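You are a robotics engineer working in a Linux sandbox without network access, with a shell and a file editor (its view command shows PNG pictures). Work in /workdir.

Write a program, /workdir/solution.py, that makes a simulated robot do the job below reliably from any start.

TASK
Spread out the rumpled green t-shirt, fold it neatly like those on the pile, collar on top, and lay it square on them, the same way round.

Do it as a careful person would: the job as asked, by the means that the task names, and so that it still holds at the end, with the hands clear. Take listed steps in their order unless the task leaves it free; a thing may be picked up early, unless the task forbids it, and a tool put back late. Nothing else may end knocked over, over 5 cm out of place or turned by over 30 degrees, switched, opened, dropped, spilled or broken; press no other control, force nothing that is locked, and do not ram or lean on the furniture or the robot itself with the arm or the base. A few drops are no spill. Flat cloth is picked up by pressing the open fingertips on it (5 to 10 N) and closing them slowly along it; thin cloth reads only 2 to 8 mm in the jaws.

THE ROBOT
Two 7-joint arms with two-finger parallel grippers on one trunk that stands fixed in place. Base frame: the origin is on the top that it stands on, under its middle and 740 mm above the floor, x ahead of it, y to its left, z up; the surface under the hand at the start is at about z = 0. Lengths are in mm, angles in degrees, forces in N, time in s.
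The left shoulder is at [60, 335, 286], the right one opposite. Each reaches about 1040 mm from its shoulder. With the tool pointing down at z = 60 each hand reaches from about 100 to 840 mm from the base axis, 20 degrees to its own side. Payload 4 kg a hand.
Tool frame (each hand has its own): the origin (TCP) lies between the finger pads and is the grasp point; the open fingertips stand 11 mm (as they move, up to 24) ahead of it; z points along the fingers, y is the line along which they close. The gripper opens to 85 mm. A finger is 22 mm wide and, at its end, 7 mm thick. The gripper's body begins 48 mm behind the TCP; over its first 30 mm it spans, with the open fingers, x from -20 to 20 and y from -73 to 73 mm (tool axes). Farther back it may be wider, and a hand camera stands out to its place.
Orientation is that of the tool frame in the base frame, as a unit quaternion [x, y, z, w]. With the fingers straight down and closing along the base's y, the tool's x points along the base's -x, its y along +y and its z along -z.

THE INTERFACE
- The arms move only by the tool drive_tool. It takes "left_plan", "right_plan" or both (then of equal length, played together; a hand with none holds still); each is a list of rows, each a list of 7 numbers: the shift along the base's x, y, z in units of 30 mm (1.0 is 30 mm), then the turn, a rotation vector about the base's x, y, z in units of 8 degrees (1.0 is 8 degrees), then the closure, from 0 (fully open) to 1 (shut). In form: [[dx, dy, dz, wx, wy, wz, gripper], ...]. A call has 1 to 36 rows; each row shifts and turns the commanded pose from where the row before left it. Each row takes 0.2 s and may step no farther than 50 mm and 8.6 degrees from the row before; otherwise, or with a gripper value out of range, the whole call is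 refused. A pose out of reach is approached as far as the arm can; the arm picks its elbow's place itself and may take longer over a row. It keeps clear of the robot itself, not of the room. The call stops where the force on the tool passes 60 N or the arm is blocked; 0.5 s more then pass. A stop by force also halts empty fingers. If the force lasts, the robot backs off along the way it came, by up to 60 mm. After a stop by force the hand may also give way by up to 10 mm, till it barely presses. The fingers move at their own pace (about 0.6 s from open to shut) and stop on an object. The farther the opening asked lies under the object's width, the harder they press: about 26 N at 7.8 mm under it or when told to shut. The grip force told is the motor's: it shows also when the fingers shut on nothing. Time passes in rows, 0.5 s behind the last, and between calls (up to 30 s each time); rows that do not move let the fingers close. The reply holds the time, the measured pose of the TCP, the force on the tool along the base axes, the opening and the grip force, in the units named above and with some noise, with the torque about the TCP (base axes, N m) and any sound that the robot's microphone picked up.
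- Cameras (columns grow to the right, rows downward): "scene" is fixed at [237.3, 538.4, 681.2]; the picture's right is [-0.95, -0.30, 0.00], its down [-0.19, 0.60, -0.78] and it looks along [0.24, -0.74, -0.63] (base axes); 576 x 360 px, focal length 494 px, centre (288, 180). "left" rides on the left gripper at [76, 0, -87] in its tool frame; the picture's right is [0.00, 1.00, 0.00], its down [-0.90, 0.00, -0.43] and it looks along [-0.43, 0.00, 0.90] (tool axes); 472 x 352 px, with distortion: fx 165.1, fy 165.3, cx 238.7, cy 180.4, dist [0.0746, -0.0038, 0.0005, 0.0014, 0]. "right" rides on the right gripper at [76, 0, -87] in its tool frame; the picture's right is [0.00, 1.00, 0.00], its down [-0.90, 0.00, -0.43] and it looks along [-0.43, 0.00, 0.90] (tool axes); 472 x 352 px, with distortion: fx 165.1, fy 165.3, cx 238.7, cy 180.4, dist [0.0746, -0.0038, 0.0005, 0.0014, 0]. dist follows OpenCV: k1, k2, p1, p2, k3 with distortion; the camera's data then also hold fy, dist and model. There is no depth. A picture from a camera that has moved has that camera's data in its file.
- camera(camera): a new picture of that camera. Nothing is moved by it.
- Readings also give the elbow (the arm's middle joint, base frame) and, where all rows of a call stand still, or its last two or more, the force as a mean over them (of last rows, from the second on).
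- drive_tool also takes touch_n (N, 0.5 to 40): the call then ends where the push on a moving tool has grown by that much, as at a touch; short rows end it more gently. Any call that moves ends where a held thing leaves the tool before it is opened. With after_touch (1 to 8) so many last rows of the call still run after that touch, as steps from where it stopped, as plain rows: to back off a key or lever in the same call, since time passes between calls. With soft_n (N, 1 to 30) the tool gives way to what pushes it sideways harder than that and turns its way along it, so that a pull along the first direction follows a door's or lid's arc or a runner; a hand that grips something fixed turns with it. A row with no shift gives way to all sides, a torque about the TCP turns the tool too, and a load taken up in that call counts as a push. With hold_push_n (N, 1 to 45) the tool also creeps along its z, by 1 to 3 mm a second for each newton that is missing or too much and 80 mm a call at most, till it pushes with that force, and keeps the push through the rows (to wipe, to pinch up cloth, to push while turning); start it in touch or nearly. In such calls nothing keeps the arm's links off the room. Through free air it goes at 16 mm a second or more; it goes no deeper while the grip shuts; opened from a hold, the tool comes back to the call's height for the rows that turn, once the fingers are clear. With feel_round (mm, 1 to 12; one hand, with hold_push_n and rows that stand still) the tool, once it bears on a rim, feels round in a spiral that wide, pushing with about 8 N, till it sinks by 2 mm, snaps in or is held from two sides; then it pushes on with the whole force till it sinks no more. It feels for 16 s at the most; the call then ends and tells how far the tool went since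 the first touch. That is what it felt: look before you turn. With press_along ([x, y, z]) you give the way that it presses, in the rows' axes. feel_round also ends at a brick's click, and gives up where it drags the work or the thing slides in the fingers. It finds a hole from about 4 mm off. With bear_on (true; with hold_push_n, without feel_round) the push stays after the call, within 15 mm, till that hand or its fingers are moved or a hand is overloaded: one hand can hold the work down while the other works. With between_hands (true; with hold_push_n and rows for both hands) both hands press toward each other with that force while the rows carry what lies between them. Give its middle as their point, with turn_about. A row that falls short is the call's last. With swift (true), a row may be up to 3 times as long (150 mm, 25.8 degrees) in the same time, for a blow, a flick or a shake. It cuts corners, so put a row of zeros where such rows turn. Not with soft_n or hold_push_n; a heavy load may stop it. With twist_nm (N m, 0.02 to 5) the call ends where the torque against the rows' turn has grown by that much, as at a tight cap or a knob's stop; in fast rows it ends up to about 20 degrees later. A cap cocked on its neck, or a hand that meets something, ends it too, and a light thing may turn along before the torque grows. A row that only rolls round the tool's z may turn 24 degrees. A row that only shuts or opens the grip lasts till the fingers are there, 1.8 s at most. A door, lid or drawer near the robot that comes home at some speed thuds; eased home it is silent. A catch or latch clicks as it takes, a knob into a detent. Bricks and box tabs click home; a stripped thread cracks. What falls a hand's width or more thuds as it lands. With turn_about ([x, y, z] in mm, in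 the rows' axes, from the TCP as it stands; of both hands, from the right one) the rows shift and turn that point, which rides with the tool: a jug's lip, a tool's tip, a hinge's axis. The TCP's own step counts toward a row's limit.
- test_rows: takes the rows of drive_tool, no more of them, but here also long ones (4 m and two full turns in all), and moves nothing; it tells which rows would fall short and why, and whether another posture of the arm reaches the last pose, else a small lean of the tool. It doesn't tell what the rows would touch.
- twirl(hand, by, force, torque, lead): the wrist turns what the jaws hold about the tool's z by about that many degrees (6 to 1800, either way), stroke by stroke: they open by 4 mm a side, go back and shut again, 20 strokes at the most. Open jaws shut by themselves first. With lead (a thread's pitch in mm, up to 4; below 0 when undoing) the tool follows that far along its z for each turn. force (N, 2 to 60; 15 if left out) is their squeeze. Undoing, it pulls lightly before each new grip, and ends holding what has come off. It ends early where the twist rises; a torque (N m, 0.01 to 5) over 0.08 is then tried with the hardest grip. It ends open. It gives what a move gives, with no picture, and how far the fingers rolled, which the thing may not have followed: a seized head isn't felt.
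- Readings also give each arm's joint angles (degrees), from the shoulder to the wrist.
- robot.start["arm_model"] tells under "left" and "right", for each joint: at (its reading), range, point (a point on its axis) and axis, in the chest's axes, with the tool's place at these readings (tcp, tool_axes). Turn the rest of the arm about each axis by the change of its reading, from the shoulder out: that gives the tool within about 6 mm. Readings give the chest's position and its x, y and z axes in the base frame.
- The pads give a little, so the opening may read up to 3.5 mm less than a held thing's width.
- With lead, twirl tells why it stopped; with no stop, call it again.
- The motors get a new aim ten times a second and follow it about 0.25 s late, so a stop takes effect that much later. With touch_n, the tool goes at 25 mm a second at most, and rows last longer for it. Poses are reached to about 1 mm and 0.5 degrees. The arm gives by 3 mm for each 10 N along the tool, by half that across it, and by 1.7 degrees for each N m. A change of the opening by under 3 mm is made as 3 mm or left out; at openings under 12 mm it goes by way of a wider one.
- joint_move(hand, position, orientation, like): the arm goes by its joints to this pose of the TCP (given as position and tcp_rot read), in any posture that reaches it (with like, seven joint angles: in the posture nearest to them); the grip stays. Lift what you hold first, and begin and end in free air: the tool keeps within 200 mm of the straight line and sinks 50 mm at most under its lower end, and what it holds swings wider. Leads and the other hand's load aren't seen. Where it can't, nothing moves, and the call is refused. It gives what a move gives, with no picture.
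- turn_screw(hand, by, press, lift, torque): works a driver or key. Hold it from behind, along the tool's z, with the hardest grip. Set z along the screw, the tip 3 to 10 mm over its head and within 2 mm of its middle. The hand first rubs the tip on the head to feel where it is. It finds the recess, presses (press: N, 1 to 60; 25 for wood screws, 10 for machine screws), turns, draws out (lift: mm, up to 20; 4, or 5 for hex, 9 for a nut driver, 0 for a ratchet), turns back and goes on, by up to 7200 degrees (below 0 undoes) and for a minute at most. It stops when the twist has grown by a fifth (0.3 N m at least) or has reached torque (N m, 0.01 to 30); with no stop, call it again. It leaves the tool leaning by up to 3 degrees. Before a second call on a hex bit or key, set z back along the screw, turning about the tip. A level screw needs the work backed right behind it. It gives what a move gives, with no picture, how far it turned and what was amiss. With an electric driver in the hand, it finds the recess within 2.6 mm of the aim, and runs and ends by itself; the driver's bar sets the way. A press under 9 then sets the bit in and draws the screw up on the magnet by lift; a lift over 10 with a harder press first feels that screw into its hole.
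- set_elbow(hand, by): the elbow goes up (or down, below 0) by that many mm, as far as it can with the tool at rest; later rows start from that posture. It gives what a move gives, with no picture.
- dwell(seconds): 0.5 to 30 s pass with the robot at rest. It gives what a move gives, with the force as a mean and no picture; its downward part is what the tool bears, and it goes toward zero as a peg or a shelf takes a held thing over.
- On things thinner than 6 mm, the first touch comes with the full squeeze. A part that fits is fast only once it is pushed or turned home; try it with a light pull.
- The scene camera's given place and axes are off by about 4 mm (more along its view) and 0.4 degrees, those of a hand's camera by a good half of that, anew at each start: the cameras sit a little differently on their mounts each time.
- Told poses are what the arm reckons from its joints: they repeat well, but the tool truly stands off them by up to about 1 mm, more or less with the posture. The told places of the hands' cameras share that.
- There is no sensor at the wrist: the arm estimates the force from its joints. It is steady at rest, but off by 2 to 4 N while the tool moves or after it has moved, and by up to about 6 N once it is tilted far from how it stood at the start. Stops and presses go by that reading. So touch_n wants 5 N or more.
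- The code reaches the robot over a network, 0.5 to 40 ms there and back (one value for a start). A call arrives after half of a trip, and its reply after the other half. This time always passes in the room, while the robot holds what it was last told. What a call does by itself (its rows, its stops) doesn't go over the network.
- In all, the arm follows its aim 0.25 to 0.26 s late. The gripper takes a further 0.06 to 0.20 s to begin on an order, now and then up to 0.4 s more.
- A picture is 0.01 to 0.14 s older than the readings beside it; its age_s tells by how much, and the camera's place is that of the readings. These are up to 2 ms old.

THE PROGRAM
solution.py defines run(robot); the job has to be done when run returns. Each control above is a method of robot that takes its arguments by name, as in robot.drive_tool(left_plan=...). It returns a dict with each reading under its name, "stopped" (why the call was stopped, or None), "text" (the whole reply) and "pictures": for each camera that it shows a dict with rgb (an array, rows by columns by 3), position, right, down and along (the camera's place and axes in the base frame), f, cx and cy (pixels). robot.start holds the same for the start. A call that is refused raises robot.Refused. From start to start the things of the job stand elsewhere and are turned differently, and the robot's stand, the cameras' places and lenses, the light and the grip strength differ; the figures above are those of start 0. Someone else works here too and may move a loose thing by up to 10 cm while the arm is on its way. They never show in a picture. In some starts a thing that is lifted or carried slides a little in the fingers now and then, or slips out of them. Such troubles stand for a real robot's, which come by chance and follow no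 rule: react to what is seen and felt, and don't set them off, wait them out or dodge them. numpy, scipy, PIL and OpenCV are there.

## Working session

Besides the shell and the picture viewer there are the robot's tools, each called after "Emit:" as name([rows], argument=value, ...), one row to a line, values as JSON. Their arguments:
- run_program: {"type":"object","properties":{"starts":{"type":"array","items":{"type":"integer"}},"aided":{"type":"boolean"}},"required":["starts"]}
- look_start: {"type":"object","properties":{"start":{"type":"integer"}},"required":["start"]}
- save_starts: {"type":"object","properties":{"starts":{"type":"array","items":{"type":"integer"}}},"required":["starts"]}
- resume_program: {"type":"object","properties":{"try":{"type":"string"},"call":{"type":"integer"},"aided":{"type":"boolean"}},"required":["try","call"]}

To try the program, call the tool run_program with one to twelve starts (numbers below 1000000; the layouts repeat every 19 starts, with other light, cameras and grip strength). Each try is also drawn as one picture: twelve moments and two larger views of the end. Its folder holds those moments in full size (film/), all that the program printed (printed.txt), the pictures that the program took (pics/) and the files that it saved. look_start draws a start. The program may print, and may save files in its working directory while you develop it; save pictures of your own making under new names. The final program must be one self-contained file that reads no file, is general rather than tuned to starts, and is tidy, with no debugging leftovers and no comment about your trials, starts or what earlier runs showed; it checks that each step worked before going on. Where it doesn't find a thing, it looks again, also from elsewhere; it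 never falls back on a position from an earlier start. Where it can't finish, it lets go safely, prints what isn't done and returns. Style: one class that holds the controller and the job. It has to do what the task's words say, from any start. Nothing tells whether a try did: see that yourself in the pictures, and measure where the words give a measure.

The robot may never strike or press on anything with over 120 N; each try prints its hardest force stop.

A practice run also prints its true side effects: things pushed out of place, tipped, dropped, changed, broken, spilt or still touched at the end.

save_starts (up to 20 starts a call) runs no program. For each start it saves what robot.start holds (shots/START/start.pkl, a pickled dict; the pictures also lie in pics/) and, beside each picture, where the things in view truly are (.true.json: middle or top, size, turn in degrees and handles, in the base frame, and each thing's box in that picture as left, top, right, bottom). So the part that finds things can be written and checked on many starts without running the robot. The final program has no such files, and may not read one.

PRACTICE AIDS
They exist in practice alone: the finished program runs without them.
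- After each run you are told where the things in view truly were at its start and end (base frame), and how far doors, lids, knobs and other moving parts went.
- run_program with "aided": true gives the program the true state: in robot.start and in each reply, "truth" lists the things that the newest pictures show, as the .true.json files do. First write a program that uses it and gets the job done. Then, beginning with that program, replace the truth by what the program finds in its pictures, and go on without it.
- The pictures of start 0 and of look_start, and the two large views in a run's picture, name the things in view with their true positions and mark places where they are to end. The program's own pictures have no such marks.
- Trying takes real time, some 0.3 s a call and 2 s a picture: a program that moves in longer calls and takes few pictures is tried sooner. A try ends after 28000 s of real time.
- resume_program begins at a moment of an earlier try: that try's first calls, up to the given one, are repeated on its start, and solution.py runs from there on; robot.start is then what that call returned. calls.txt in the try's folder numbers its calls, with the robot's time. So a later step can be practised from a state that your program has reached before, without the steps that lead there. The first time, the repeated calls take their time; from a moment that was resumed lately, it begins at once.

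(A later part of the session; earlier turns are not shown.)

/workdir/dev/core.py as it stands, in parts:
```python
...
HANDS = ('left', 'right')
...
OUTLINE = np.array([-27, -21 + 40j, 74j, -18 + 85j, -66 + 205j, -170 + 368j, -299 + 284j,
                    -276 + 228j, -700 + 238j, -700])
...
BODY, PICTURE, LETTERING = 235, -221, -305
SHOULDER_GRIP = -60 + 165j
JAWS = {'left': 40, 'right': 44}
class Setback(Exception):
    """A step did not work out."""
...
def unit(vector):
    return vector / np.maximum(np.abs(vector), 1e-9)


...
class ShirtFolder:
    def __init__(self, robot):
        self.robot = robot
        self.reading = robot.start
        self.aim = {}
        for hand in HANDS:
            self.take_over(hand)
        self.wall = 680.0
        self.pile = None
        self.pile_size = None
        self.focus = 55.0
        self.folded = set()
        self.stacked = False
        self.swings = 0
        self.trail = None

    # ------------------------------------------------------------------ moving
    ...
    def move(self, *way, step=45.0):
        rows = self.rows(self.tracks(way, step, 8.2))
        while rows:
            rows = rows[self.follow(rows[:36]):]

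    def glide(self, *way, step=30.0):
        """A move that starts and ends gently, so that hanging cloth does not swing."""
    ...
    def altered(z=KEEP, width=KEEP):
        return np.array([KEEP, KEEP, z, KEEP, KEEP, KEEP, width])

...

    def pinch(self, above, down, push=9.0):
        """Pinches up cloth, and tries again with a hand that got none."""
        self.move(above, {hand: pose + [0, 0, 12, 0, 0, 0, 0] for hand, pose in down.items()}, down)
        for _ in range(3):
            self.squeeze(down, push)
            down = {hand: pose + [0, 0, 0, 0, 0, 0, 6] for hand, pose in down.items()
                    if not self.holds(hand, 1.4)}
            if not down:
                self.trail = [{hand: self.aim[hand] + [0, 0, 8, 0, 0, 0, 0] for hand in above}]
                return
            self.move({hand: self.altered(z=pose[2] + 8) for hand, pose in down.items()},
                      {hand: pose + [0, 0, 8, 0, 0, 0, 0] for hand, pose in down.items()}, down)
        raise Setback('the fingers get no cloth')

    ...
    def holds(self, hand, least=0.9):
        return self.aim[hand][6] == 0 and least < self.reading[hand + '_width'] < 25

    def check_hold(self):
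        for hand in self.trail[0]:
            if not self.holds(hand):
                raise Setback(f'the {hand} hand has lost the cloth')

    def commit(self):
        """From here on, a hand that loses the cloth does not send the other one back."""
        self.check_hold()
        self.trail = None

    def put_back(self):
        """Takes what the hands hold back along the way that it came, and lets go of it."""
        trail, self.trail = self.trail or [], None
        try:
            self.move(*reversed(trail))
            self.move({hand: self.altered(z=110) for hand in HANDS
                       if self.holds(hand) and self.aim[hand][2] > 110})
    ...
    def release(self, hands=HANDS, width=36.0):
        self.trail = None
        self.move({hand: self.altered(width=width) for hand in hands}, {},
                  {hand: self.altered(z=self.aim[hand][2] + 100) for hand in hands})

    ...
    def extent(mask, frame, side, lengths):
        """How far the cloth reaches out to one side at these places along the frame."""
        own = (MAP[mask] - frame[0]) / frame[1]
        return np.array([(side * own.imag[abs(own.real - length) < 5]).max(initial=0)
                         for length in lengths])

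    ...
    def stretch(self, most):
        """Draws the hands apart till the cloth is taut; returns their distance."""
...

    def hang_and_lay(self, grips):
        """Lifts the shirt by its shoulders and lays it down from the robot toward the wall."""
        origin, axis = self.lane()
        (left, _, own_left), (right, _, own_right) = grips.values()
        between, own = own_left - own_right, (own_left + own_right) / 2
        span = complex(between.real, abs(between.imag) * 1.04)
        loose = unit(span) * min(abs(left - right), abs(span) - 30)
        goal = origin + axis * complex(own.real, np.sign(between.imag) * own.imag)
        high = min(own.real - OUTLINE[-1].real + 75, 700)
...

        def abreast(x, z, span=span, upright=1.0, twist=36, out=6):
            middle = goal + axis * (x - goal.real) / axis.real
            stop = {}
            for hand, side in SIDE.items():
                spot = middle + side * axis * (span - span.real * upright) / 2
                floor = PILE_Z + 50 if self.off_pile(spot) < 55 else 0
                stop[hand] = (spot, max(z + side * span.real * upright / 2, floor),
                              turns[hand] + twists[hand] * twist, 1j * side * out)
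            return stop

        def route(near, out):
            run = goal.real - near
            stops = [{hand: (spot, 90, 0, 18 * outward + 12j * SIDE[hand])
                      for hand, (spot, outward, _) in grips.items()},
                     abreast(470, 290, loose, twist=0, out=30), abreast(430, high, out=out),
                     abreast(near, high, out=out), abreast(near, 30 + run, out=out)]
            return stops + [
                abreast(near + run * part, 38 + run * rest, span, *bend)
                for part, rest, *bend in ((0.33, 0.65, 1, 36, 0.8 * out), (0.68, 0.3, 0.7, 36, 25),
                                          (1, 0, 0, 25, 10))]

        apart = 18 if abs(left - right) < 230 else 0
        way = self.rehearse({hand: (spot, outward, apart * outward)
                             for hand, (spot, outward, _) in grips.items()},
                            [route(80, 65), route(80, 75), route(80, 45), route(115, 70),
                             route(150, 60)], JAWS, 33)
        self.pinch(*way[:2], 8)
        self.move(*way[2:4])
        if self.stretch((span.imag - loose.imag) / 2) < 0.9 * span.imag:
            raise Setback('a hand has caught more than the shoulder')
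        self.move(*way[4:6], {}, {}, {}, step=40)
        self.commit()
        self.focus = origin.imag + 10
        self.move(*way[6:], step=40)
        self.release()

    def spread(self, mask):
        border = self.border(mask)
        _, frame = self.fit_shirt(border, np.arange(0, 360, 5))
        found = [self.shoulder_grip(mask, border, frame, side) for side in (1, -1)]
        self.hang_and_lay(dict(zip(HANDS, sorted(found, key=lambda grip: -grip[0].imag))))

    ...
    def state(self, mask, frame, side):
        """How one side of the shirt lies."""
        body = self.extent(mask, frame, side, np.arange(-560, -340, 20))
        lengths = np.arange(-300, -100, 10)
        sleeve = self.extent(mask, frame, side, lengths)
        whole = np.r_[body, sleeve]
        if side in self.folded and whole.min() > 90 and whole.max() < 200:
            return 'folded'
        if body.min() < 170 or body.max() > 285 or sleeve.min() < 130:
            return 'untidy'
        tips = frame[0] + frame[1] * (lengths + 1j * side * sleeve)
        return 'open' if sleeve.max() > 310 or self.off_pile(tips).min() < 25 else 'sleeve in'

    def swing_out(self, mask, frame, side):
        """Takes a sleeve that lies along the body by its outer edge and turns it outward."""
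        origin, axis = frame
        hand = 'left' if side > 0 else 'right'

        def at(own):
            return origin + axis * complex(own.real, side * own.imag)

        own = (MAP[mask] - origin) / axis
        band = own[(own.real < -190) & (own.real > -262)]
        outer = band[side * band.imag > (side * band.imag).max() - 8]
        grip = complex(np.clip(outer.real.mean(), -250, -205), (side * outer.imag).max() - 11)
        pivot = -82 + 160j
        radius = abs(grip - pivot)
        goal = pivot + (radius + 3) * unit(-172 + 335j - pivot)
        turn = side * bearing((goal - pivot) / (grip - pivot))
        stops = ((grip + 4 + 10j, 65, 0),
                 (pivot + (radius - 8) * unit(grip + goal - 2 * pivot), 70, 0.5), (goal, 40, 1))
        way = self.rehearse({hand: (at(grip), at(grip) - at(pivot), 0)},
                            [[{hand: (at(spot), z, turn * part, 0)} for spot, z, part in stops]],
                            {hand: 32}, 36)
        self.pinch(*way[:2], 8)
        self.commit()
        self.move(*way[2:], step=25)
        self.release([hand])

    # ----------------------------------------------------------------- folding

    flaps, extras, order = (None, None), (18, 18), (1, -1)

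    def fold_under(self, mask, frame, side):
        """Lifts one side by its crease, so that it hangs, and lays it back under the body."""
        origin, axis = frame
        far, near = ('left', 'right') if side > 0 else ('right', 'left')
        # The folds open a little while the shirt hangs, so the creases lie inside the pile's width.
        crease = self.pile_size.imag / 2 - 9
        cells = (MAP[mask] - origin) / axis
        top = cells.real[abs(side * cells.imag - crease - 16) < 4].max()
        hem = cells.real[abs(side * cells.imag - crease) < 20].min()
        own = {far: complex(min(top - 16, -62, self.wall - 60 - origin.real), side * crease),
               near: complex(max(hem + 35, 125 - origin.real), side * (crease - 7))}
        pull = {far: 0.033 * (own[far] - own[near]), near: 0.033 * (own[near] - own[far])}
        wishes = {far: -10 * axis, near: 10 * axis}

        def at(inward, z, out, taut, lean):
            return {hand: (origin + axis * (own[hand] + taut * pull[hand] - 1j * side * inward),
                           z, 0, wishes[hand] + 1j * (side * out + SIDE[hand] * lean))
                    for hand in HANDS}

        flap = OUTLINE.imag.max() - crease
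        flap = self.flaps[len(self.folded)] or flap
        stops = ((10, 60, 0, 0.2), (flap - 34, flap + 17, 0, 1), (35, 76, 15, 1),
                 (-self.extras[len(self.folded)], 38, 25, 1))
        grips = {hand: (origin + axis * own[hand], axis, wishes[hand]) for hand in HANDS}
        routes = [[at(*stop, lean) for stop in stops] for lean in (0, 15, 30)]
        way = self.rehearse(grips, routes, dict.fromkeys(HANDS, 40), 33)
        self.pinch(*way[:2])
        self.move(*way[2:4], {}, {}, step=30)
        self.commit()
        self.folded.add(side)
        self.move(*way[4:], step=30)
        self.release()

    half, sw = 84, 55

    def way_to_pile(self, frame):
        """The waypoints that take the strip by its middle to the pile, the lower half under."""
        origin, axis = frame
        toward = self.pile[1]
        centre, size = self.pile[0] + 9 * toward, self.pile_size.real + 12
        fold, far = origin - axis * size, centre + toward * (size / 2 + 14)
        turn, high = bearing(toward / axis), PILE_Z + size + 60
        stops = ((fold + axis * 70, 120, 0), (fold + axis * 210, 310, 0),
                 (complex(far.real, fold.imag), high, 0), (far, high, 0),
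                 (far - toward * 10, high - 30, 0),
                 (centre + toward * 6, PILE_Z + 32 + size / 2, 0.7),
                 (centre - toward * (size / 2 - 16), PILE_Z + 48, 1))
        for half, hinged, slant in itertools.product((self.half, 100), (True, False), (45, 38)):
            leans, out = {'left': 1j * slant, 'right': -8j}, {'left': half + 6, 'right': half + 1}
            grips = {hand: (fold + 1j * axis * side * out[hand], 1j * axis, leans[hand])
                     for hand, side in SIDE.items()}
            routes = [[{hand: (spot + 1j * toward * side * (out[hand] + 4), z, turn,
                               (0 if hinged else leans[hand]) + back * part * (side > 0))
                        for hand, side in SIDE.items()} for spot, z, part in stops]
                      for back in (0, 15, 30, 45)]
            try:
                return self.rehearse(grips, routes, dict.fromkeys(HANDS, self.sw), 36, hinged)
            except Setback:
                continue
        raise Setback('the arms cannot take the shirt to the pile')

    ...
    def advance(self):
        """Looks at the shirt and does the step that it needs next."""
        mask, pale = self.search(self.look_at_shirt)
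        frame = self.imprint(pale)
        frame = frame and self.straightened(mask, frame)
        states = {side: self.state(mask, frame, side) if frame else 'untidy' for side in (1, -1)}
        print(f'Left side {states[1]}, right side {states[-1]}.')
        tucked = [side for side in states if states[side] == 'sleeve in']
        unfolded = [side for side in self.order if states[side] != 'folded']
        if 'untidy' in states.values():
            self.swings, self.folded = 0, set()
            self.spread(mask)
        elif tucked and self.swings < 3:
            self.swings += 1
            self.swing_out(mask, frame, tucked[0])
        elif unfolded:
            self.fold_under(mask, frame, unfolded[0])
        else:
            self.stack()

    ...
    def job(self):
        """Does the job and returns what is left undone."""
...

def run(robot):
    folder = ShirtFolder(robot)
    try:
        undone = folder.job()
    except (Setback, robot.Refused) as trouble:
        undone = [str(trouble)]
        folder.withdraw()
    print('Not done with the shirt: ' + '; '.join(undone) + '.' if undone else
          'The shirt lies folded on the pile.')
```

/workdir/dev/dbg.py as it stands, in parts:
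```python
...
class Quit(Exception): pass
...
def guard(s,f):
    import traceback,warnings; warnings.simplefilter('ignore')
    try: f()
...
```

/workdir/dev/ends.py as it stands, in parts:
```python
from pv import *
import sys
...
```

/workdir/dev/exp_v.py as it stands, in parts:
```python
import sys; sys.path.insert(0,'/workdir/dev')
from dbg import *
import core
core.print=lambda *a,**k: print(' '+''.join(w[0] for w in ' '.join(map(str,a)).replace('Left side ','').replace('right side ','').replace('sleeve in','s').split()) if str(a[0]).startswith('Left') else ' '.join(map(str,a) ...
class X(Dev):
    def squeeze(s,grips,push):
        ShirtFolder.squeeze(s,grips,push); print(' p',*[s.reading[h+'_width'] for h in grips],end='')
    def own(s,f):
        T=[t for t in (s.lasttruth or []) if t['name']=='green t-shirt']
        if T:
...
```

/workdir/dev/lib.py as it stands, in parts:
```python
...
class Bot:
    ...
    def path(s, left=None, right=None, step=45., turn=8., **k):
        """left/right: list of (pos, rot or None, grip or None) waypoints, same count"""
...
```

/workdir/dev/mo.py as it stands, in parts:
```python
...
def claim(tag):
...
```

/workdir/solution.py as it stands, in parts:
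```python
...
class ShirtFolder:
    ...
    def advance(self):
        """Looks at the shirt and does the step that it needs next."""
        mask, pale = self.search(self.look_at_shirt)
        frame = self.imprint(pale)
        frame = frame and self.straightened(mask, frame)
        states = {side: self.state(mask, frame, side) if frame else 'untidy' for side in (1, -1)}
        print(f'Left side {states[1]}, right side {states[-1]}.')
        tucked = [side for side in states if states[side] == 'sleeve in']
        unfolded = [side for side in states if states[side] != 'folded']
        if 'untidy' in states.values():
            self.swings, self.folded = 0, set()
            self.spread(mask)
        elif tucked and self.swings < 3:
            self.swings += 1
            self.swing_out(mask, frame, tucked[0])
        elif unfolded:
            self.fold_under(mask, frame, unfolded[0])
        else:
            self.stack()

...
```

View /workdir/dev/a.png

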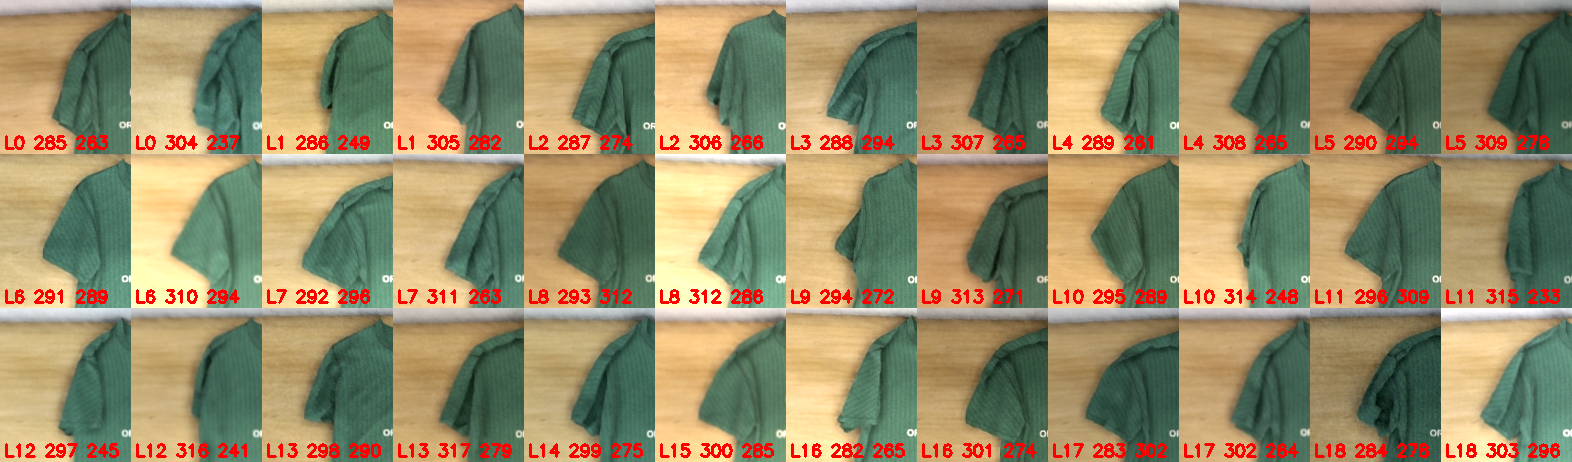

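```bash
cd /workdir/dev
python - <<'EOF'
s=open('core.py').read()
def sub(a,b):
    global s
    assert s.count(a)==1,(s.count(a),a)
    s=s.replace(a,b)
# generic hoist with re-pinch
sub('''                self.trail = [{hand: self.aim[hand] + [0, 0, 8, 0, 0, 0, 0] for hand in above}]
                return
''','''                return
''')
sub("    def pinch(self, above, down, push=9.0):","    def pinch(self, above, down, push):")
sub('''    def commit(self):
        """From here on, a hand that loses the cloth does not send the other one back."""
        self.check_hold()
        self.trail = None

    def put_back(self):
        """Takes what the hands hold back along the way that it came, and lets go of it."""
        trail, self.trail = self.trail or [], None
        try:
            self.move(*reversed(trail))
''','''    def hoist(self, way, push, lift):
        """Pinches up cloth and lifts it; a hand that loses it low down takes a bigger pinch."""
        lost = list(way[1])
        for wider in (0, 10, 16):
            self.pinch(*({hand: waypoint[hand] + [0, 0, 0, 0, 0, 0, wider] for hand in lost}
                         for waypoint in way[:2]), push)
            self.trail = [{hand: self.aim[hand] + [0, 0, 8, 0, 0, 0, 0] for hand in way[1]}]
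            try:
                lift()
                self.trail = None
                return
            except Setback as setback:
                lost = [hand for hand in way[1] if not self.holds(hand)]
                if not lost or max(self.aim[hand][2] for hand in lost) > 180:
                    raise
                print('Pinching again:', setback)
                self.retrace()
        raise Setback('the cloth keeps slipping out of the fingers')

    def retrace(self):
        """Takes what the hands have lifted back along the way that it came."""
        trail, self.trail = self.trail or [], None
        self.move(*reversed(trail))

    def put_back(self):
        try:
            self.retrace()
''')
sub('''        self.trail = None
        self.move({hand: self.altered(width=width)''','''        self.move({hand: self.altered(width=width)''')
sub('''        self.pinch(*way[:2], 8)
        self.move(*way[2:4])
        if self.stretch((span.imag - loose.imag) / 2) < 0.9 * span.imag:
            raise Setback('a hand has caught more than the shoulder')
        self.move(*way[4:6], {}, {}, {}, step=40)
        self.commit()
''','''
        def lift():
            self.move(*way[2:4])
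            if self.stretch((span.imag - loose.imag) / 2) < 0.9 * span.imag:
                raise Setback('a hand has caught more than the shoulder')
            self.move(*way[4:6], {}, {}, {}, step=40)

        self.hoist(way, 8, lift)
''')
sub('''        def abreast(x, z, span=span, upright=1.0, twist=36, out=6):
            middle = goal + axis * (x - goal.real) / axis.real
''','''        def abreast(x, z, span=span, upright=1.0, twist=36, out=6, flick=0, aside=0):
            middle = goal + axis * (x - goal.real) / axis.real + 1j * aside * sum(twists.values())
''')
sub('''turns[hand] + twists[hand] * twist, 1j * side * out)''','''turns[hand] + twists[hand] * twist,
                              1j * (side * out - twists[hand] * flick))''')
sub('''((0.33, 0.65, 1, 36, 0.8 * out), (0.68, 0.3, 0.7, 36, 25),
                                          (1, 0, 0, 25, 10))]''','''((0.33, 0.65, 1, 36, 0.8 * out, self.flick / 3),
                                          (0.68, 0.3, 0.7, 36, 25, self.flick, self.aside),
                                          (1, 0, 0, 25, 10, self.flick / 2))]''')
sub("    def hang_and_lay(self","    flick, aside = 0, 0\n\n    def hang_and_lay(self")
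# swing
sub('''        goal = pivot + (radius + 3) * unit(-172 + 335j - pivot)
''','''        # So near the body the pinch may hold that too: a short pull outward cannot crumple it.
        goal = (pivot + (radius + 3) * unit(-172 + 335j - pivot) if grip.imag > BODY + 8 else
                grip + 22 + 66j)
''')
sub('''        self.pinch(*way[:2], 8)
        self.commit()
        self.move(*way[2:], step=25)
''','''        self.pinch(*way[:2], 8)
        self.move(*way[2:], step=25)
''')
sub('''        self.pinch(*way[:2])
        self.move(*way[2:4], {}, {}, step=30)
        self.commit()
''','''        self.hoist(way, 9, lambda: self.move(*way[2:4], {}, {}, step=30))
''')
sub('''        flap = OUTLINE.imag.max() - crease
        flap = self.flaps[len(self.folded)] or flap
        stops = ((10, 60, 0, 0.2), (flap - 34, flap + 17, 0, 1), (35, 76, 15, 1),
                 (-self.extras[len(self.folded)], 38, 25, 1))
''','''        stops = self.stops
''')
sub("    flaps, extras, order = (None, None), (18, 18), (1, -1)\n","    stops = ((10, 60, 0, 0.2), (126, 177, 0, 1), (35, 76, 15, 1), (-18, 38, 25, 1))\n    yoke = 16\n")
sub("min(top - 16, -62, self.wall","min(top - self.yoke, -46 - self.yoke, self.wall")
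sub("unfolded = [side for side in self.order if","unfolded = [side for side in states if")
sub('''        self.pinch(*way[:2])
        self.glide(*way[2:5], step=40)
        self.glide(way[5], step=45)
        self.move({hand: self.altered() for hand in HANDS}, {}, {})
        self.commit()
''','''
        def lift():
            self.glide(*way[2:5], step=40)
            self.glide(way[5], step=45)
            self.move({hand: self.altered() for hand in HANDS}, {}, {})

        self.hoist(way, 9, lift)
''')
sub("half, sw = 84, 55","half, sw = 78, 55")
sub("{'left': half + 6, 'right': half + 1}","{'left': half + 4, 'right': half + 1}")
sub("        self.swings = 0\n","        self.swung = {}\n")
sub('''        tucked = [side for side in states if states[side] == 'sleeve in']
''','''        sleeves = {side: self.extent(mask, frame, side, SLEEVE).max()
                   for side in states if states[side] == 'sleeve in'}
        tucked = [side for side, reach in sleeves.items() if reach > self.swung.get(side, 0) + 20]
''')
sub("self.swings, self.folded = 0, set()","self.swung, self.folded = {}, set()")
sub('''        elif tucked and self.swings < 3:
            self.swings += 1
''','''        elif tucked:
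            self.swung[tucked[0]] = sleeves[tucked[0]]
''')
sub('''        lengths = np.arange(-300, -100, 10)
        sleeve = self.extent(mask, frame, side, lengths)
''','''        sleeve = self.extent(mask, frame, side, SLEEVE)
''')
sub("(lengths + 1j * side * sleeve)","(SLEEVE + 1j * side * sleeve)")
sub("SHOULDER_GRIP = -60","SLEEVE = np.arange(-300, -100, 10)\nSHOULDER_GRIP = -60")
open('core.py','w').write(s)

s=open('exp_v.py').read()
s=s[:s.index('def run(robot)')]+'''    def spread(s,mask):
        if s.reading['t']>30: raise Quit('untidy')
        super().spread(mask)
    def swing_out(s,mask,frame,side):
        print(f' e{s.extent(mask,frame,side,SLEEVE).max():.0f}',end=''); super().swing_out(mask,frame,side)
    def look_at_shirt(s,shift):
        r=super().look_at_shirt(shift)
        T=[t for t in (s.lasttruth or []) if t['name']=='green t-shirt']
        if T and not s.folded and s.reading['t']>30: print(f" o{T[0]['lies_open']}",end='')
        return r
'''
open('xv.py','w').write(s)
open('exp_w.py','w').write('''import sys; sys.path.insert(0,'/workdir/dev')
from xv import *
def run(robot):
    v=claim('w'); s=X(robot); print('v',v,end=' ')
    s.flick,s.aside=[(50,0),(50,30),(0,45)][v%3]
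    if v%2: s.stops=((10, 60, 0, 0.2), (128, 172, 0, 1),(112,136,3,1), (35, 66, 15, 1), (-18, 38, 25, 1))
    if v>=6: s.yoke=40
    guard(s,lambda: print(' end',s.job()))
''')
EOF
python -c "import xv"; cp exp_w.py ../solution.py
```

```text
(no output)
```

Emit:
run_program(starts=[318,319,320,321,322,323,324,325,326,327,328,329], aided=true)

```text
start 318: the program ran to its end; ended at 201 s after 93 calls; force stops 0; side effects: none; picture: runs/056_start318/film.png
truly, at the start (base frame, mm): green t-shirt middle [380.0, 16.0, 9.0], its own corners (two of the hem, then the upper outer ends) [[311.0, -113.0, 10.0], [468.0, -68.0, 38.0], [455.0, -257.0, 1.0], [284.0, -11.0, 7.0]], the middle of its top edge [594.0, 102.0, 2.0], 39% lying open; folded green t-shirt middle [395.0, -491.0, 29.0], turned -89.0 degrees; folded green t-shirt middle [413.0, -498.0, 9.0], turned -91.0 degrees
truly, at the end (base frame, mm): green t-shirt middle [384.0, -476.0, 56.0], its own corners (two of the hem, then the upper outer ends) [[492.0, -434.0, 55.0], [470.0, -550.0, 41.0], [491.0, -494.0, 42.0], [487.0, -446.0, 43.0]], the middle of its top edge [579.0, -441.0, 40.0], 28% lying open
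v 3  uu p 3.7 7.5 o0.85 ss e254 p 4.1 o0.89 os e304 p 6.1 o0.89 oo p 5.4 2.4 fo z28 h34,-235 s90,-338 p 2.0 3.1 ff z38 h24,-44 s107,-85 p 8.5 3.7 | z85 h54,-66 s37,-11 | z85 h49,-66 s37,-11 end []

start 319: the program ran to its end; ended at 176 s after 86 calls; force stops 0; side effects: none; picture: runs/056_start319/film.png
truly, at the start (base frame, mm): green t-shirt middle [364.0, -3.0, 9.0], its own corners (two of the hem, then the upper outer ends) [[315.0, -141.0, 10.0], [463.0, -74.0, 38.0], [478.0, -262.0, 1.0], [273.0, -44.0, 7.0]], the middle of its top edge [563.0, 113.0, 2.0], 39% lying open; folded green t-shirt middle [395.0, -491.0, 29.0], turned -89.0 degrees; folded green t-shirt middle [413.0, -498.0, 9.0], turned -91.0 degrees
truly, at the end (base frame, mm): green t-shirt middle [382.0, -494.0, 52.0], its own corners (two of the hem, then the upper outer ends) [[501.0, -423.0, 45.0], [491.0, -544.0, 49.0], [486.0, -532.0, 48.0], [486.0, -469.0, 45.0]], the middle of its top edge [572.0, -503.0, 41.0], 29% lying open; folded green t-shirt middle [395.0, -491.0, 29.0], turned -89.0 degrees; folded green t-shirt middle [413.0, -498.0, 9.0], turned -91.0 degrees
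truly, parts that move: plant carton left top flap turns from 90 (shut) to 0 (open) degrees: 0 at the start, 0 to 0 on the way, 0 at the end; plant carton front top flap turns from 90 (shut) to 0 (open) degrees: 0 at the start, 0 to 0 on the way, 0 at the end; plant carton left wall turns from 90 (shut) to 0 (open) degrees: 2 at the start, 2 to 2 on the way, 2 at the end
v 4  uu p 5.6 8.0 o0.9 so e293 p 5.6 o0.93 oo p 6.6 5.2 fo z35 h39,-222 s91,-346 p 3.1 5.2 ff z30 h66,-35 s107,-82 p 4.9 7.3 | z83 h69,-54 s23,-41 | z87 h68,-52 s23,-40 end []

start 320: the program ran to its end; ended at 144 s after 74 calls; force stops 0; side effects: none; picture: runs/056_start320/film.png
truly, at the start (base frame, mm): green t-shirt middle [395.0, 64.0, 9.0], its own corners (two of the hem, then the upper outer ends) [[312.0, -57.0, 10.0], [473.0, -30.0, 38.0], [439.0, -216.0, 1.0], [296.0, 48.0, 7.0]], the middle of its top edge [617.0, 126.0, 2.0], 39% lying open; folded green t-shirt middle [345.0, -441.0, 29.0], turned -89.0 degrees; folded green t-shirt middle [363.0, -448.0, 9.0], turned -91.0 degrees
truly, at the end (base frame, mm): green t-shirt middle [328.0, -436.0, 53.0], its own corners (two of the hem, then the upper outer ends) [[432.0, -362.0, 44.0], [446.0, -521.0, 43.0], [445.0, -467.0, 40.0], [422.0, -406.0, 45.0]], the middle of its top edge [519.0, -403.0, 41.0], 29% lying open; folded green t-shirt middle [345.0, -441.0, 29.0], turned -89.0 degrees; folded green t-shirt middle [363.0, -448.0, 9.0], turned -91.0 degrees
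v 0  uu p 5.1 5.1 o0.86 oo p 3.2 4.9 fo z41 h76,-209 s80,-321 p 4.1 4.9 ff z49 h95,-33 s92,-59 p 6.8 7.6 | z80 h85,-83 s32,-29 | z81 h76,-83 s32,-29 end []

start 321: the program ran to its end; ended at 165 s after 81 calls; force stops 0; side effects: none; picture: runs/056_start321/film.png
truly, at the start (base frame, mm): green t-shirt middle [358.0, 30.0, 9.0], its own corners (two of the hem, then the upper outer ends) [[318.0, -111.0, 10.0], [462.0, -34.0, 38.0], [490.0, -221.0, 1.0], [270.0, -17.0, 7.0]], the middle of its top edge [549.0, 160.0, 2.0], 39% lying open; folded green t-shirt middle [395.0, -491.0, 29.0], turned -89.0 degrees; folded green t-shirt middle [413.0, -498.0, 9.0], turned -91.0 degrees
truly, at the end (base frame, mm): green t-shirt middle [382.0, -492.0, 53.0], its own corners (two of the hem, then the upper outer ends) [[499.0, -393.0, 49.0], [533.0, -571.0, 47.0], [475.0, -573.0, 61.0], [494.0, -432.0, 44.0]], the middle of its top edge [568.0, -515.0, 41.0], 29% lying open; folded green t-shirt middle [395.0, -491.0, 29.0], turned -89.0 degrees; folded green t-shirt middle [413.0, -498.0, 9.0], turned -91.0 degrees
truly, parts that move: plant carton left top flap turns from 90 (shut) to 0 (open) degrees: 0 at the start, 0 to 0 on the way, 0 at the end; plant carton front top flap turns from 90 (shut) to 0 (open) degrees: 0 at the start, 0 to 0 on the way, 0 at the end; plant carton left wall turns from 90 (shut) to 0 (open) degrees: 2 at the start, 2 to 2 on the way, 2 at the end
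v 7  uu p 3.5 3.2 o0.88 so e288 p 2.9 o0.87 so p 5.1 4.5 fo z38 h75,-213 s80,-357 p 5.1 4.8 ff z39 h95,-52 s89,-130 p 7.2 6.4 | z82 h96,-86 s57,-87 | z82 h96,-83 s57,-83 end []

start 322: the program ran to its end; ended at 165 s after 84 calls; force stops 0; side effects: none; picture: runs/056_start322/film.png
truly, at the start (base frame, mm): green t-shirt middle [426.0, -6.0, 9.0], its own corners (two of the hem, then the upper outer ends) [[315.0, -102.0, 10.0], [477.0, -117.0, 38.0], [397.0, -288.0, 1.0], [326.0, 4.0, 7.0]], the middle of its top edge [656.0, -3.0, 2.0], 39% lying open; folded green t-shirt middle [395.0, -541.0, 29.0], turned -89.0 degrees; folded green t-shirt middle [413.0, -548.0, 9.0], turned -91.0 degrees
truly, at the end (base frame, mm): green t-shirt middle [383.0, -544.0, 53.0], its own corners (two of the hem, then the upper outer ends) [[504.0, -468.0, 45.0], [497.0, -606.0, 47.0], [475.0, -575.0, 47.0], [499.0, -487.0, 45.0]], the middle of its top edge [572.0, -557.0, 41.0], 30% lying open; folded green t-shirt middle [395.0, -541.0, 29.0], turned -89.0 degrees; folded green t-shirt middle [413.0, -547.0, 9.0], turned -91.0 degrees
truly, parts that move: plant carton left top flap turns from 90 (shut) to 0 (open) degrees: 0 at the start, 0 to 0 on the way, 0 at the end; plant carton front top flap turns from 90 (shut) to 0 (open) degrees: 0 at the start, 0 to 0 on the way, 0 at the end; plant carton left wall turns from 90 (shut) to 0 (open) degrees: 2 at the start, 2 to 2 on the way, 2 at the end
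v 8  uu p 7.0 3.2 o0.89 so e305 p 3.2 o0.94 oo p 6.1 6.7 fo z29 h43,-213 s66,-347 p 3.2 3.2 ff z26 h46,-67 s79,-82 p 5.1 6.4 | z81 h73,-71 s53,-36 | z85 h72,-66 s53,-35 end []

start 323: the program ran to its end; ended at 164 s after 82 calls; force stops 0; side effects: none; picture: runs/056_start323/film.png
truly, at the start (base frame, mm): green t-shirt middle [368.0, 57.0, 9.0], its own corners (two of the hem, then the upper outer ends) [[257.0, -39.0, 10.0], [419.0, -54.0, 38.0], [339.0, -225.0, 1.0], [268.0, 67.0, 7.0]], the middle of its top edge [598.0, 60.0, 2.0], 39% lying open; folded green t-shirt middle [345.0, -491.0, 29.0], turned -89.0 degrees; folded green t-shirt middle [363.0, -498.0, 9.0], turned -91.0 degrees
truly, at the end (base frame, mm): green t-shirt middle [328.0, -487.0, 53.0], its own corners (two of the hem, then the upper outer ends) [[437.0, -406.0, 42.0], [445.0, -531.0, 53.0], [435.0, -525.0, 49.0], [415.0, -445.0, 48.0]], the middle of its top edge [519.0, -457.0, 41.0], 28% lying open; folded green t-shirt middle [345.0, -491.0, 29.0], turned -89.0 degrees
v 6  uu p 3.2 4.0 o0.84 so e267 p 5.6 o0.92 oo p 3.2 6.4 fo z35 h92,-228 s75,-342 p 2.9 3.5 ff z34 h103,-45 s88,-86 p 6.1 8.8 | z78 h98,-42 s46,-36 | z83 h83,-42 s45,-36 end []

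start 324: the program ran to its end; ended at 155 s after 73 calls; force stops 0; side effects: none; picture: runs/056_start324/film.png
truly, at the start (base frame, mm): green t-shirt middle [357.0, -19.0, 9.0], its own corners (two of the hem, then the upper outer ends) [[294.0, -151.0, 10.0], [449.0, -99.0, 38.0], [445.0, -288.0, 1.0], [262.0, -50.0, 7.0]], the middle of its top edge [566.0, 78.0, 2.0], 39% lying open; folded green t-shirt middle [395.0, -491.0, 29.0], turned -89.0 degrees; folded green t-shirt middle [413.0, -498.0, 9.0], turned -91.0 degrees
truly, at the end (base frame, mm): green t-shirt middle [382.0, -490.0, 52.0], its own corners (two of the hem, then the upper outer ends) [[493.0, -404.0, 43.0], [496.0, -545.0, 48.0], [492.0, -532.0, 48.0], [465.0, -419.0, 56.0]], the middle of its top edge [585.0, -476.0, 38.0], 30% lying open
truly, parts that move: plant carton left top flap turns from 90 (shut) to 0 (open) degrees: 0 at the start, 0 to 0 on the way, 0 at the end; plant carton front top flap turns from 90 (shut) to 0 (open) degrees: 0 at the start, 0 to 0 on the way, 0 at the end; plant carton left wall turns from 90 (shut) to 0 (open) degrees: 2 at the start, 2 to 2 on the way, 2 at the end
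v 1  uu p 4.5 5.1 o0.88 oo p 4.8 5.1 fo z32 h65,-235 s116,-345 p 4.5 6.1 ff z30 h63,-34 s130,-95 p 5.1 6.1 | z78 h85,-57 s71,-44 | z78 h85,-56 s71,-43 end []

start 325: the program ran to its end; ended at 177 s after 85 calls; force stops 0; side effects: none; picture: runs/056_start325/film.png
truly, at the start (base frame, mm): green t-shirt middle [388.0, 4.0, 9.0], its own corners (two of the hem, then the upper outer ends) [[342.0, -135.0, 10.0], [489.0, -65.0, 38.0], [507.0, -253.0, 1.0], [298.0, -38.0, 7.0]], the middle of its top edge [585.0, 124.0, 2.0], 39% lying open; folded green t-shirt middle [395.0, -491.0, 29.0], turned -89.0 degrees; folded green t-shirt middle [413.0, -498.0, 9.0], turned -91.0 degrees
truly, at the end (base frame, mm): green t-shirt middle [386.0, -484.0, 53.0], its own corners (two of the hem, then the upper outer ends) [[496.0, -412.0, 43.0], [503.0, -554.0, 43.0], [502.0, -515.0, 45.0], [481.0, -459.0, 46.0]], the middle of its top edge [576.0, -455.0, 41.0], 28% lying open; folded green t-shirt middle [395.0, -491.0, 29.0], turned -89.0 degrees; folded green t-shirt middle [413.0, -498.0, 9.0], turned -91.0 degrees
v 11  uu p 6.1 6.8 o0.88 so e302 p 4.1 o0.92 oo p 3.1 6.1 fo z43 h37,-223 s81,-338 p 6.1 3.1 ff z28 h56,-19 s97,-83 p 8.5 6.5 | z76 h80,-69 s27,-29 | z85 h75,-69 s27,-30 | z85 h74,-69 s27,-30 end []

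start 326: the program ran to its end; ended at 158 s after 84 calls; force stops 0; side effects: none; picture: runs/056_start326/film.png
truly, at the start (base frame, mm): green t-shirt middle [306.0, -22.0, 9.0], its own corners (two of the hem, then the upper outer ends) [[229.0, -146.0, 10.0], [388.0, -112.0, 38.0], [363.0, -299.0, 1.0], [209.0, -42.0, 7.0]], the middle of its top edge [525.0, 50.0, 2.0], 39% lying open; folded green t-shirt middle [345.0, -541.0, 29.0], turned -89.0 degrees; folded green t-shirt middle [363.0, -548.0, 9.0], turned -91.0 degrees
truly, at the end (base frame, mm): green t-shirt middle [331.0, -536.0, 53.0], its own corners (two of the hem, then the upper outer ends) [[442.0, -458.0, 47.0], [431.0, -593.0, 50.0], [447.0, -547.0, 46.0], [417.0, -492.0, 51.0]], the middle of its top edge [516.0, -523.0, 41.0], 29% lying open
truly, parts that move: plant carton left top flap turns from 90 (shut) to 0 (open) degrees: 0 at the start, 0 to 0 on the way, 0 at the end; plant carton front top flap turns from 90 (shut) to 0 (open) degrees: 0 at the start, 0 to 0 on the way, 0 at the end; plant carton left wall turns from 90 (shut) to 0 (open) degrees: 2 at the start, 2 to 2 on the way, 2 at the end
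v 2  uu p 3.0 4.4 o0.85 so e287 p 3.3 o0.9 oo p 3.7 3.3 fo z45 h49,-236 s36,-341 p 3.7 3.3 ff z43 h71,-54 s50,-89 p 4.4 6.7 | z76 h83,-60 s46,-11 | z82 h78,-57 s45,-11 end []

start 327: the program ran to its end; ended at 189 s after 88 calls; force stops 0; side effects: none; picture: runs/056_start327/film.png
truly, at the start (base frame, mm): green t-shirt middle [353.0, 100.0, 9.0], its own corners (two of the hem, then the upper outer ends) [[284.0, -29.0, 10.0], [441.0, 16.0, 38.0], [427.0, -173.0, 1.0], [257.0, 73.0, 7.0]], the middle of its top edge [567.0, 186.0, 2.0], 39% lying open; folded green t-shirt middle [395.0, -391.0, 29.0], turned -89.0 degrees; folded green t-shirt middle [413.0, -398.0, 9.0], turned -91.0 degrees
truly, at the end (base frame, mm): green t-shirt middle [381.0, -395.0, 53.0], its own corners (two of the hem, then the upper outer ends) [[507.0, -298.0, 41.0], [493.0, -452.0, 44.0], [491.0, -444.0, 44.0], [460.0, -350.0, 44.0]], the middle of its top edge [577.0, -384.0, 41.0], 29% lying open; folded green t-shirt middle [395.0, -391.0, 29.0], turned -89.0 degrees
truly, parts that move: plant carton left top flap turns from 90 (shut) to 0 (open) degrees: 0 at the start, 0 to 0 on the way, 0 at the end; plant carton front top flap turns from 90 (shut) to 0 (open) degrees: 0 at the start, 0 to 0 on the way, 0 at the end; plant carton left wall turns from 90 (shut) to 0 (open) degrees: 2 at the start, 2 to 2 on the way, 2 at the end
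v 9  uu p 7.0 7.8 [rjoint 6  31.0 8.0 ) [rjoint 6  22.0 5.0 ) [rjoint 6  8.0 3.0 ) o0.88 so e260 p 6.7 o0.91 so p 8.1 6.3 fo z26 h44,-219 s77,-345 p 7.0 6.7 ff z21 h53,-22 s93,-73 p 5.9 6.3 | z78 h92,-65 s40,-57 | z87 h91,-62 s40,-54 end []

start 328: the program ran to its end; ended at 182 s after 83 calls; force stops 0; side effects: none; picture: runs/056_start328/film.png
truly, at the start (base frame, mm): green t-shirt middle [390.0, -33.0, 9.0], its own corners (two of the hem, then the upper outer ends) [[303.0, -150.0, 10.0], [465.0, -130.0, 38.0], [423.0, -314.0, 1.0], [291.0, -45.0, 7.0]], the middle of its top edge [615.0, 19.0, 2.0], 39% lying open; folded green t-shirt middle [395.0, -541.0, 29.0], turned -89.0 degrees; folded green t-shirt middle [413.0, -548.0, 9.0], turned -91.0 degrees
truly, at the end (base frame, mm): green t-shirt middle [379.0, -534.0, 53.0], its own corners (two of the hem, then the upper outer ends) [[492.0, -457.0, 43.0], [510.0, -599.0, 46.0], [481.0, -582.0, 48.0], [487.0, -444.0, 46.0]], the middle of its top edge [565.0, -552.0, 41.0], 29% lying open; folded green t-shirt middle [395.0, -541.0, 29.0], turned -89.0 degrees; folded green t-shirt middle [413.0, -548.0, 9.0], turned -91.0 degrees
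v 10  uu p 3.5 6.6 o0.89 so e282 p 3.5 o0.86 so p 4.5 4.9 fo z43 h65,-237 s94,-353 p 5.6 2.8 ff z42 h70,-38 s109,-123 p 8.0 6.6 | z81 h84,-64 s98,-47 | z86 h78,-64 s91,-47 end []

start 329: the program ran to its end; ended at 148 s after 71 calls; force stops 0; side effects: none; picture: runs/056_start329/film.png
truly, at the start (base frame, mm): green t-shirt middle [377.0, 4.0, 9.0], its own corners (two of the hem, then the upper outer ends) [[340.0, -137.0, 10.0], [483.0, -58.0, 38.0], [513.0, -244.0, 1.0], [290.0, -44.0, 7.0]], the middle of its top edge [566.0, 137.0, 2.0], 39% lying open; folded green t-shirt middle [395.0, -491.0, 29.0], turned -89.0 degrees
truly, at the end (base frame, mm): green t-shirt middle [381.0, -487.0, 54.0], its own corners (two of the hem, then the upper outer ends) [[498.0, -397.0, 43.0], [490.0, -554.0, 44.0], [469.0, -518.0, 44.0], [485.0, -428.0, 46.0]], the middle of its top edge [572.0, -465.0, 41.0], 29% lying open; folded green t-shirt middle [395.0, -491.0, 29.0], turned -89.0 degrees
v 5  uu p 6.5 6.5 o0.9 oo p 6.1 6.5 fo z23 h34,-199 s92,-311 p 3.2 6.5 ff z29 h51,-30 s109,-54 p 8.3 6.5 | z78 h97,-65 s61,-28 | z83 h92,-65 s61,-28 end []
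```

```bash
cd /workdir/dev; python ends.py 056 0; cp a.png /tmp/e0.png; python ends.py 056 -1; cp a.png /tmp/e1.png; python num.py 056
```

```text
318 err-3+5j 1.4 356+280j far/near 3 -3 | 171@140 136@80 | 156@90 136@70 
319 err-6-3j 1.2 356+279j far/near 4 1 | 149@120 166@60 | 138@-80 156@80 
320 err-1+1j 1.1 357+279j far/near 4 7 | 160@60 145@110 | 147@130 145@120 
321 err-3-1j 1.3 356+279j far/near 4 -1 | 145@90 154@40 | 146@90 147@-120 
322 err-4-1j 1.3 357+281j far/near 8 0 | 151@100 164@70 | 142@80 157@90 
323 err-4-1j 1.4 355+278j far/near 0 6 | 159@130 137@-100 | 140@-50 138@30 
324 err-5-1j 1.4 356+279j far/near 14 1 | 150@60 154@50 | 150@50 148@50 
325 err-2+3j 1.5 355+279j far/near 12 -6 | 167@100 140@80 | 163@120 139@90 | 148@-50 139@90 
326 err-1+3j 1.2 357+278j far/near 144 81 | 809@100 0@-160 | 618@-160 0@-160 | 162@70 149@90 | 151@140 138@70 
327 err-4-1j 1.3 359+282j far/near 4 -1 | 157@20 162@60 | 143@-90 155@120 
328 err-6+4j 1.3 358+280j far/near -4 4 | 163@130 143@90 | 151@-20 143@100 
329 err-7-0j 1.3 355+278j far/near -2 3 | 151@100 148@70 | 142@-60 148@80 
```

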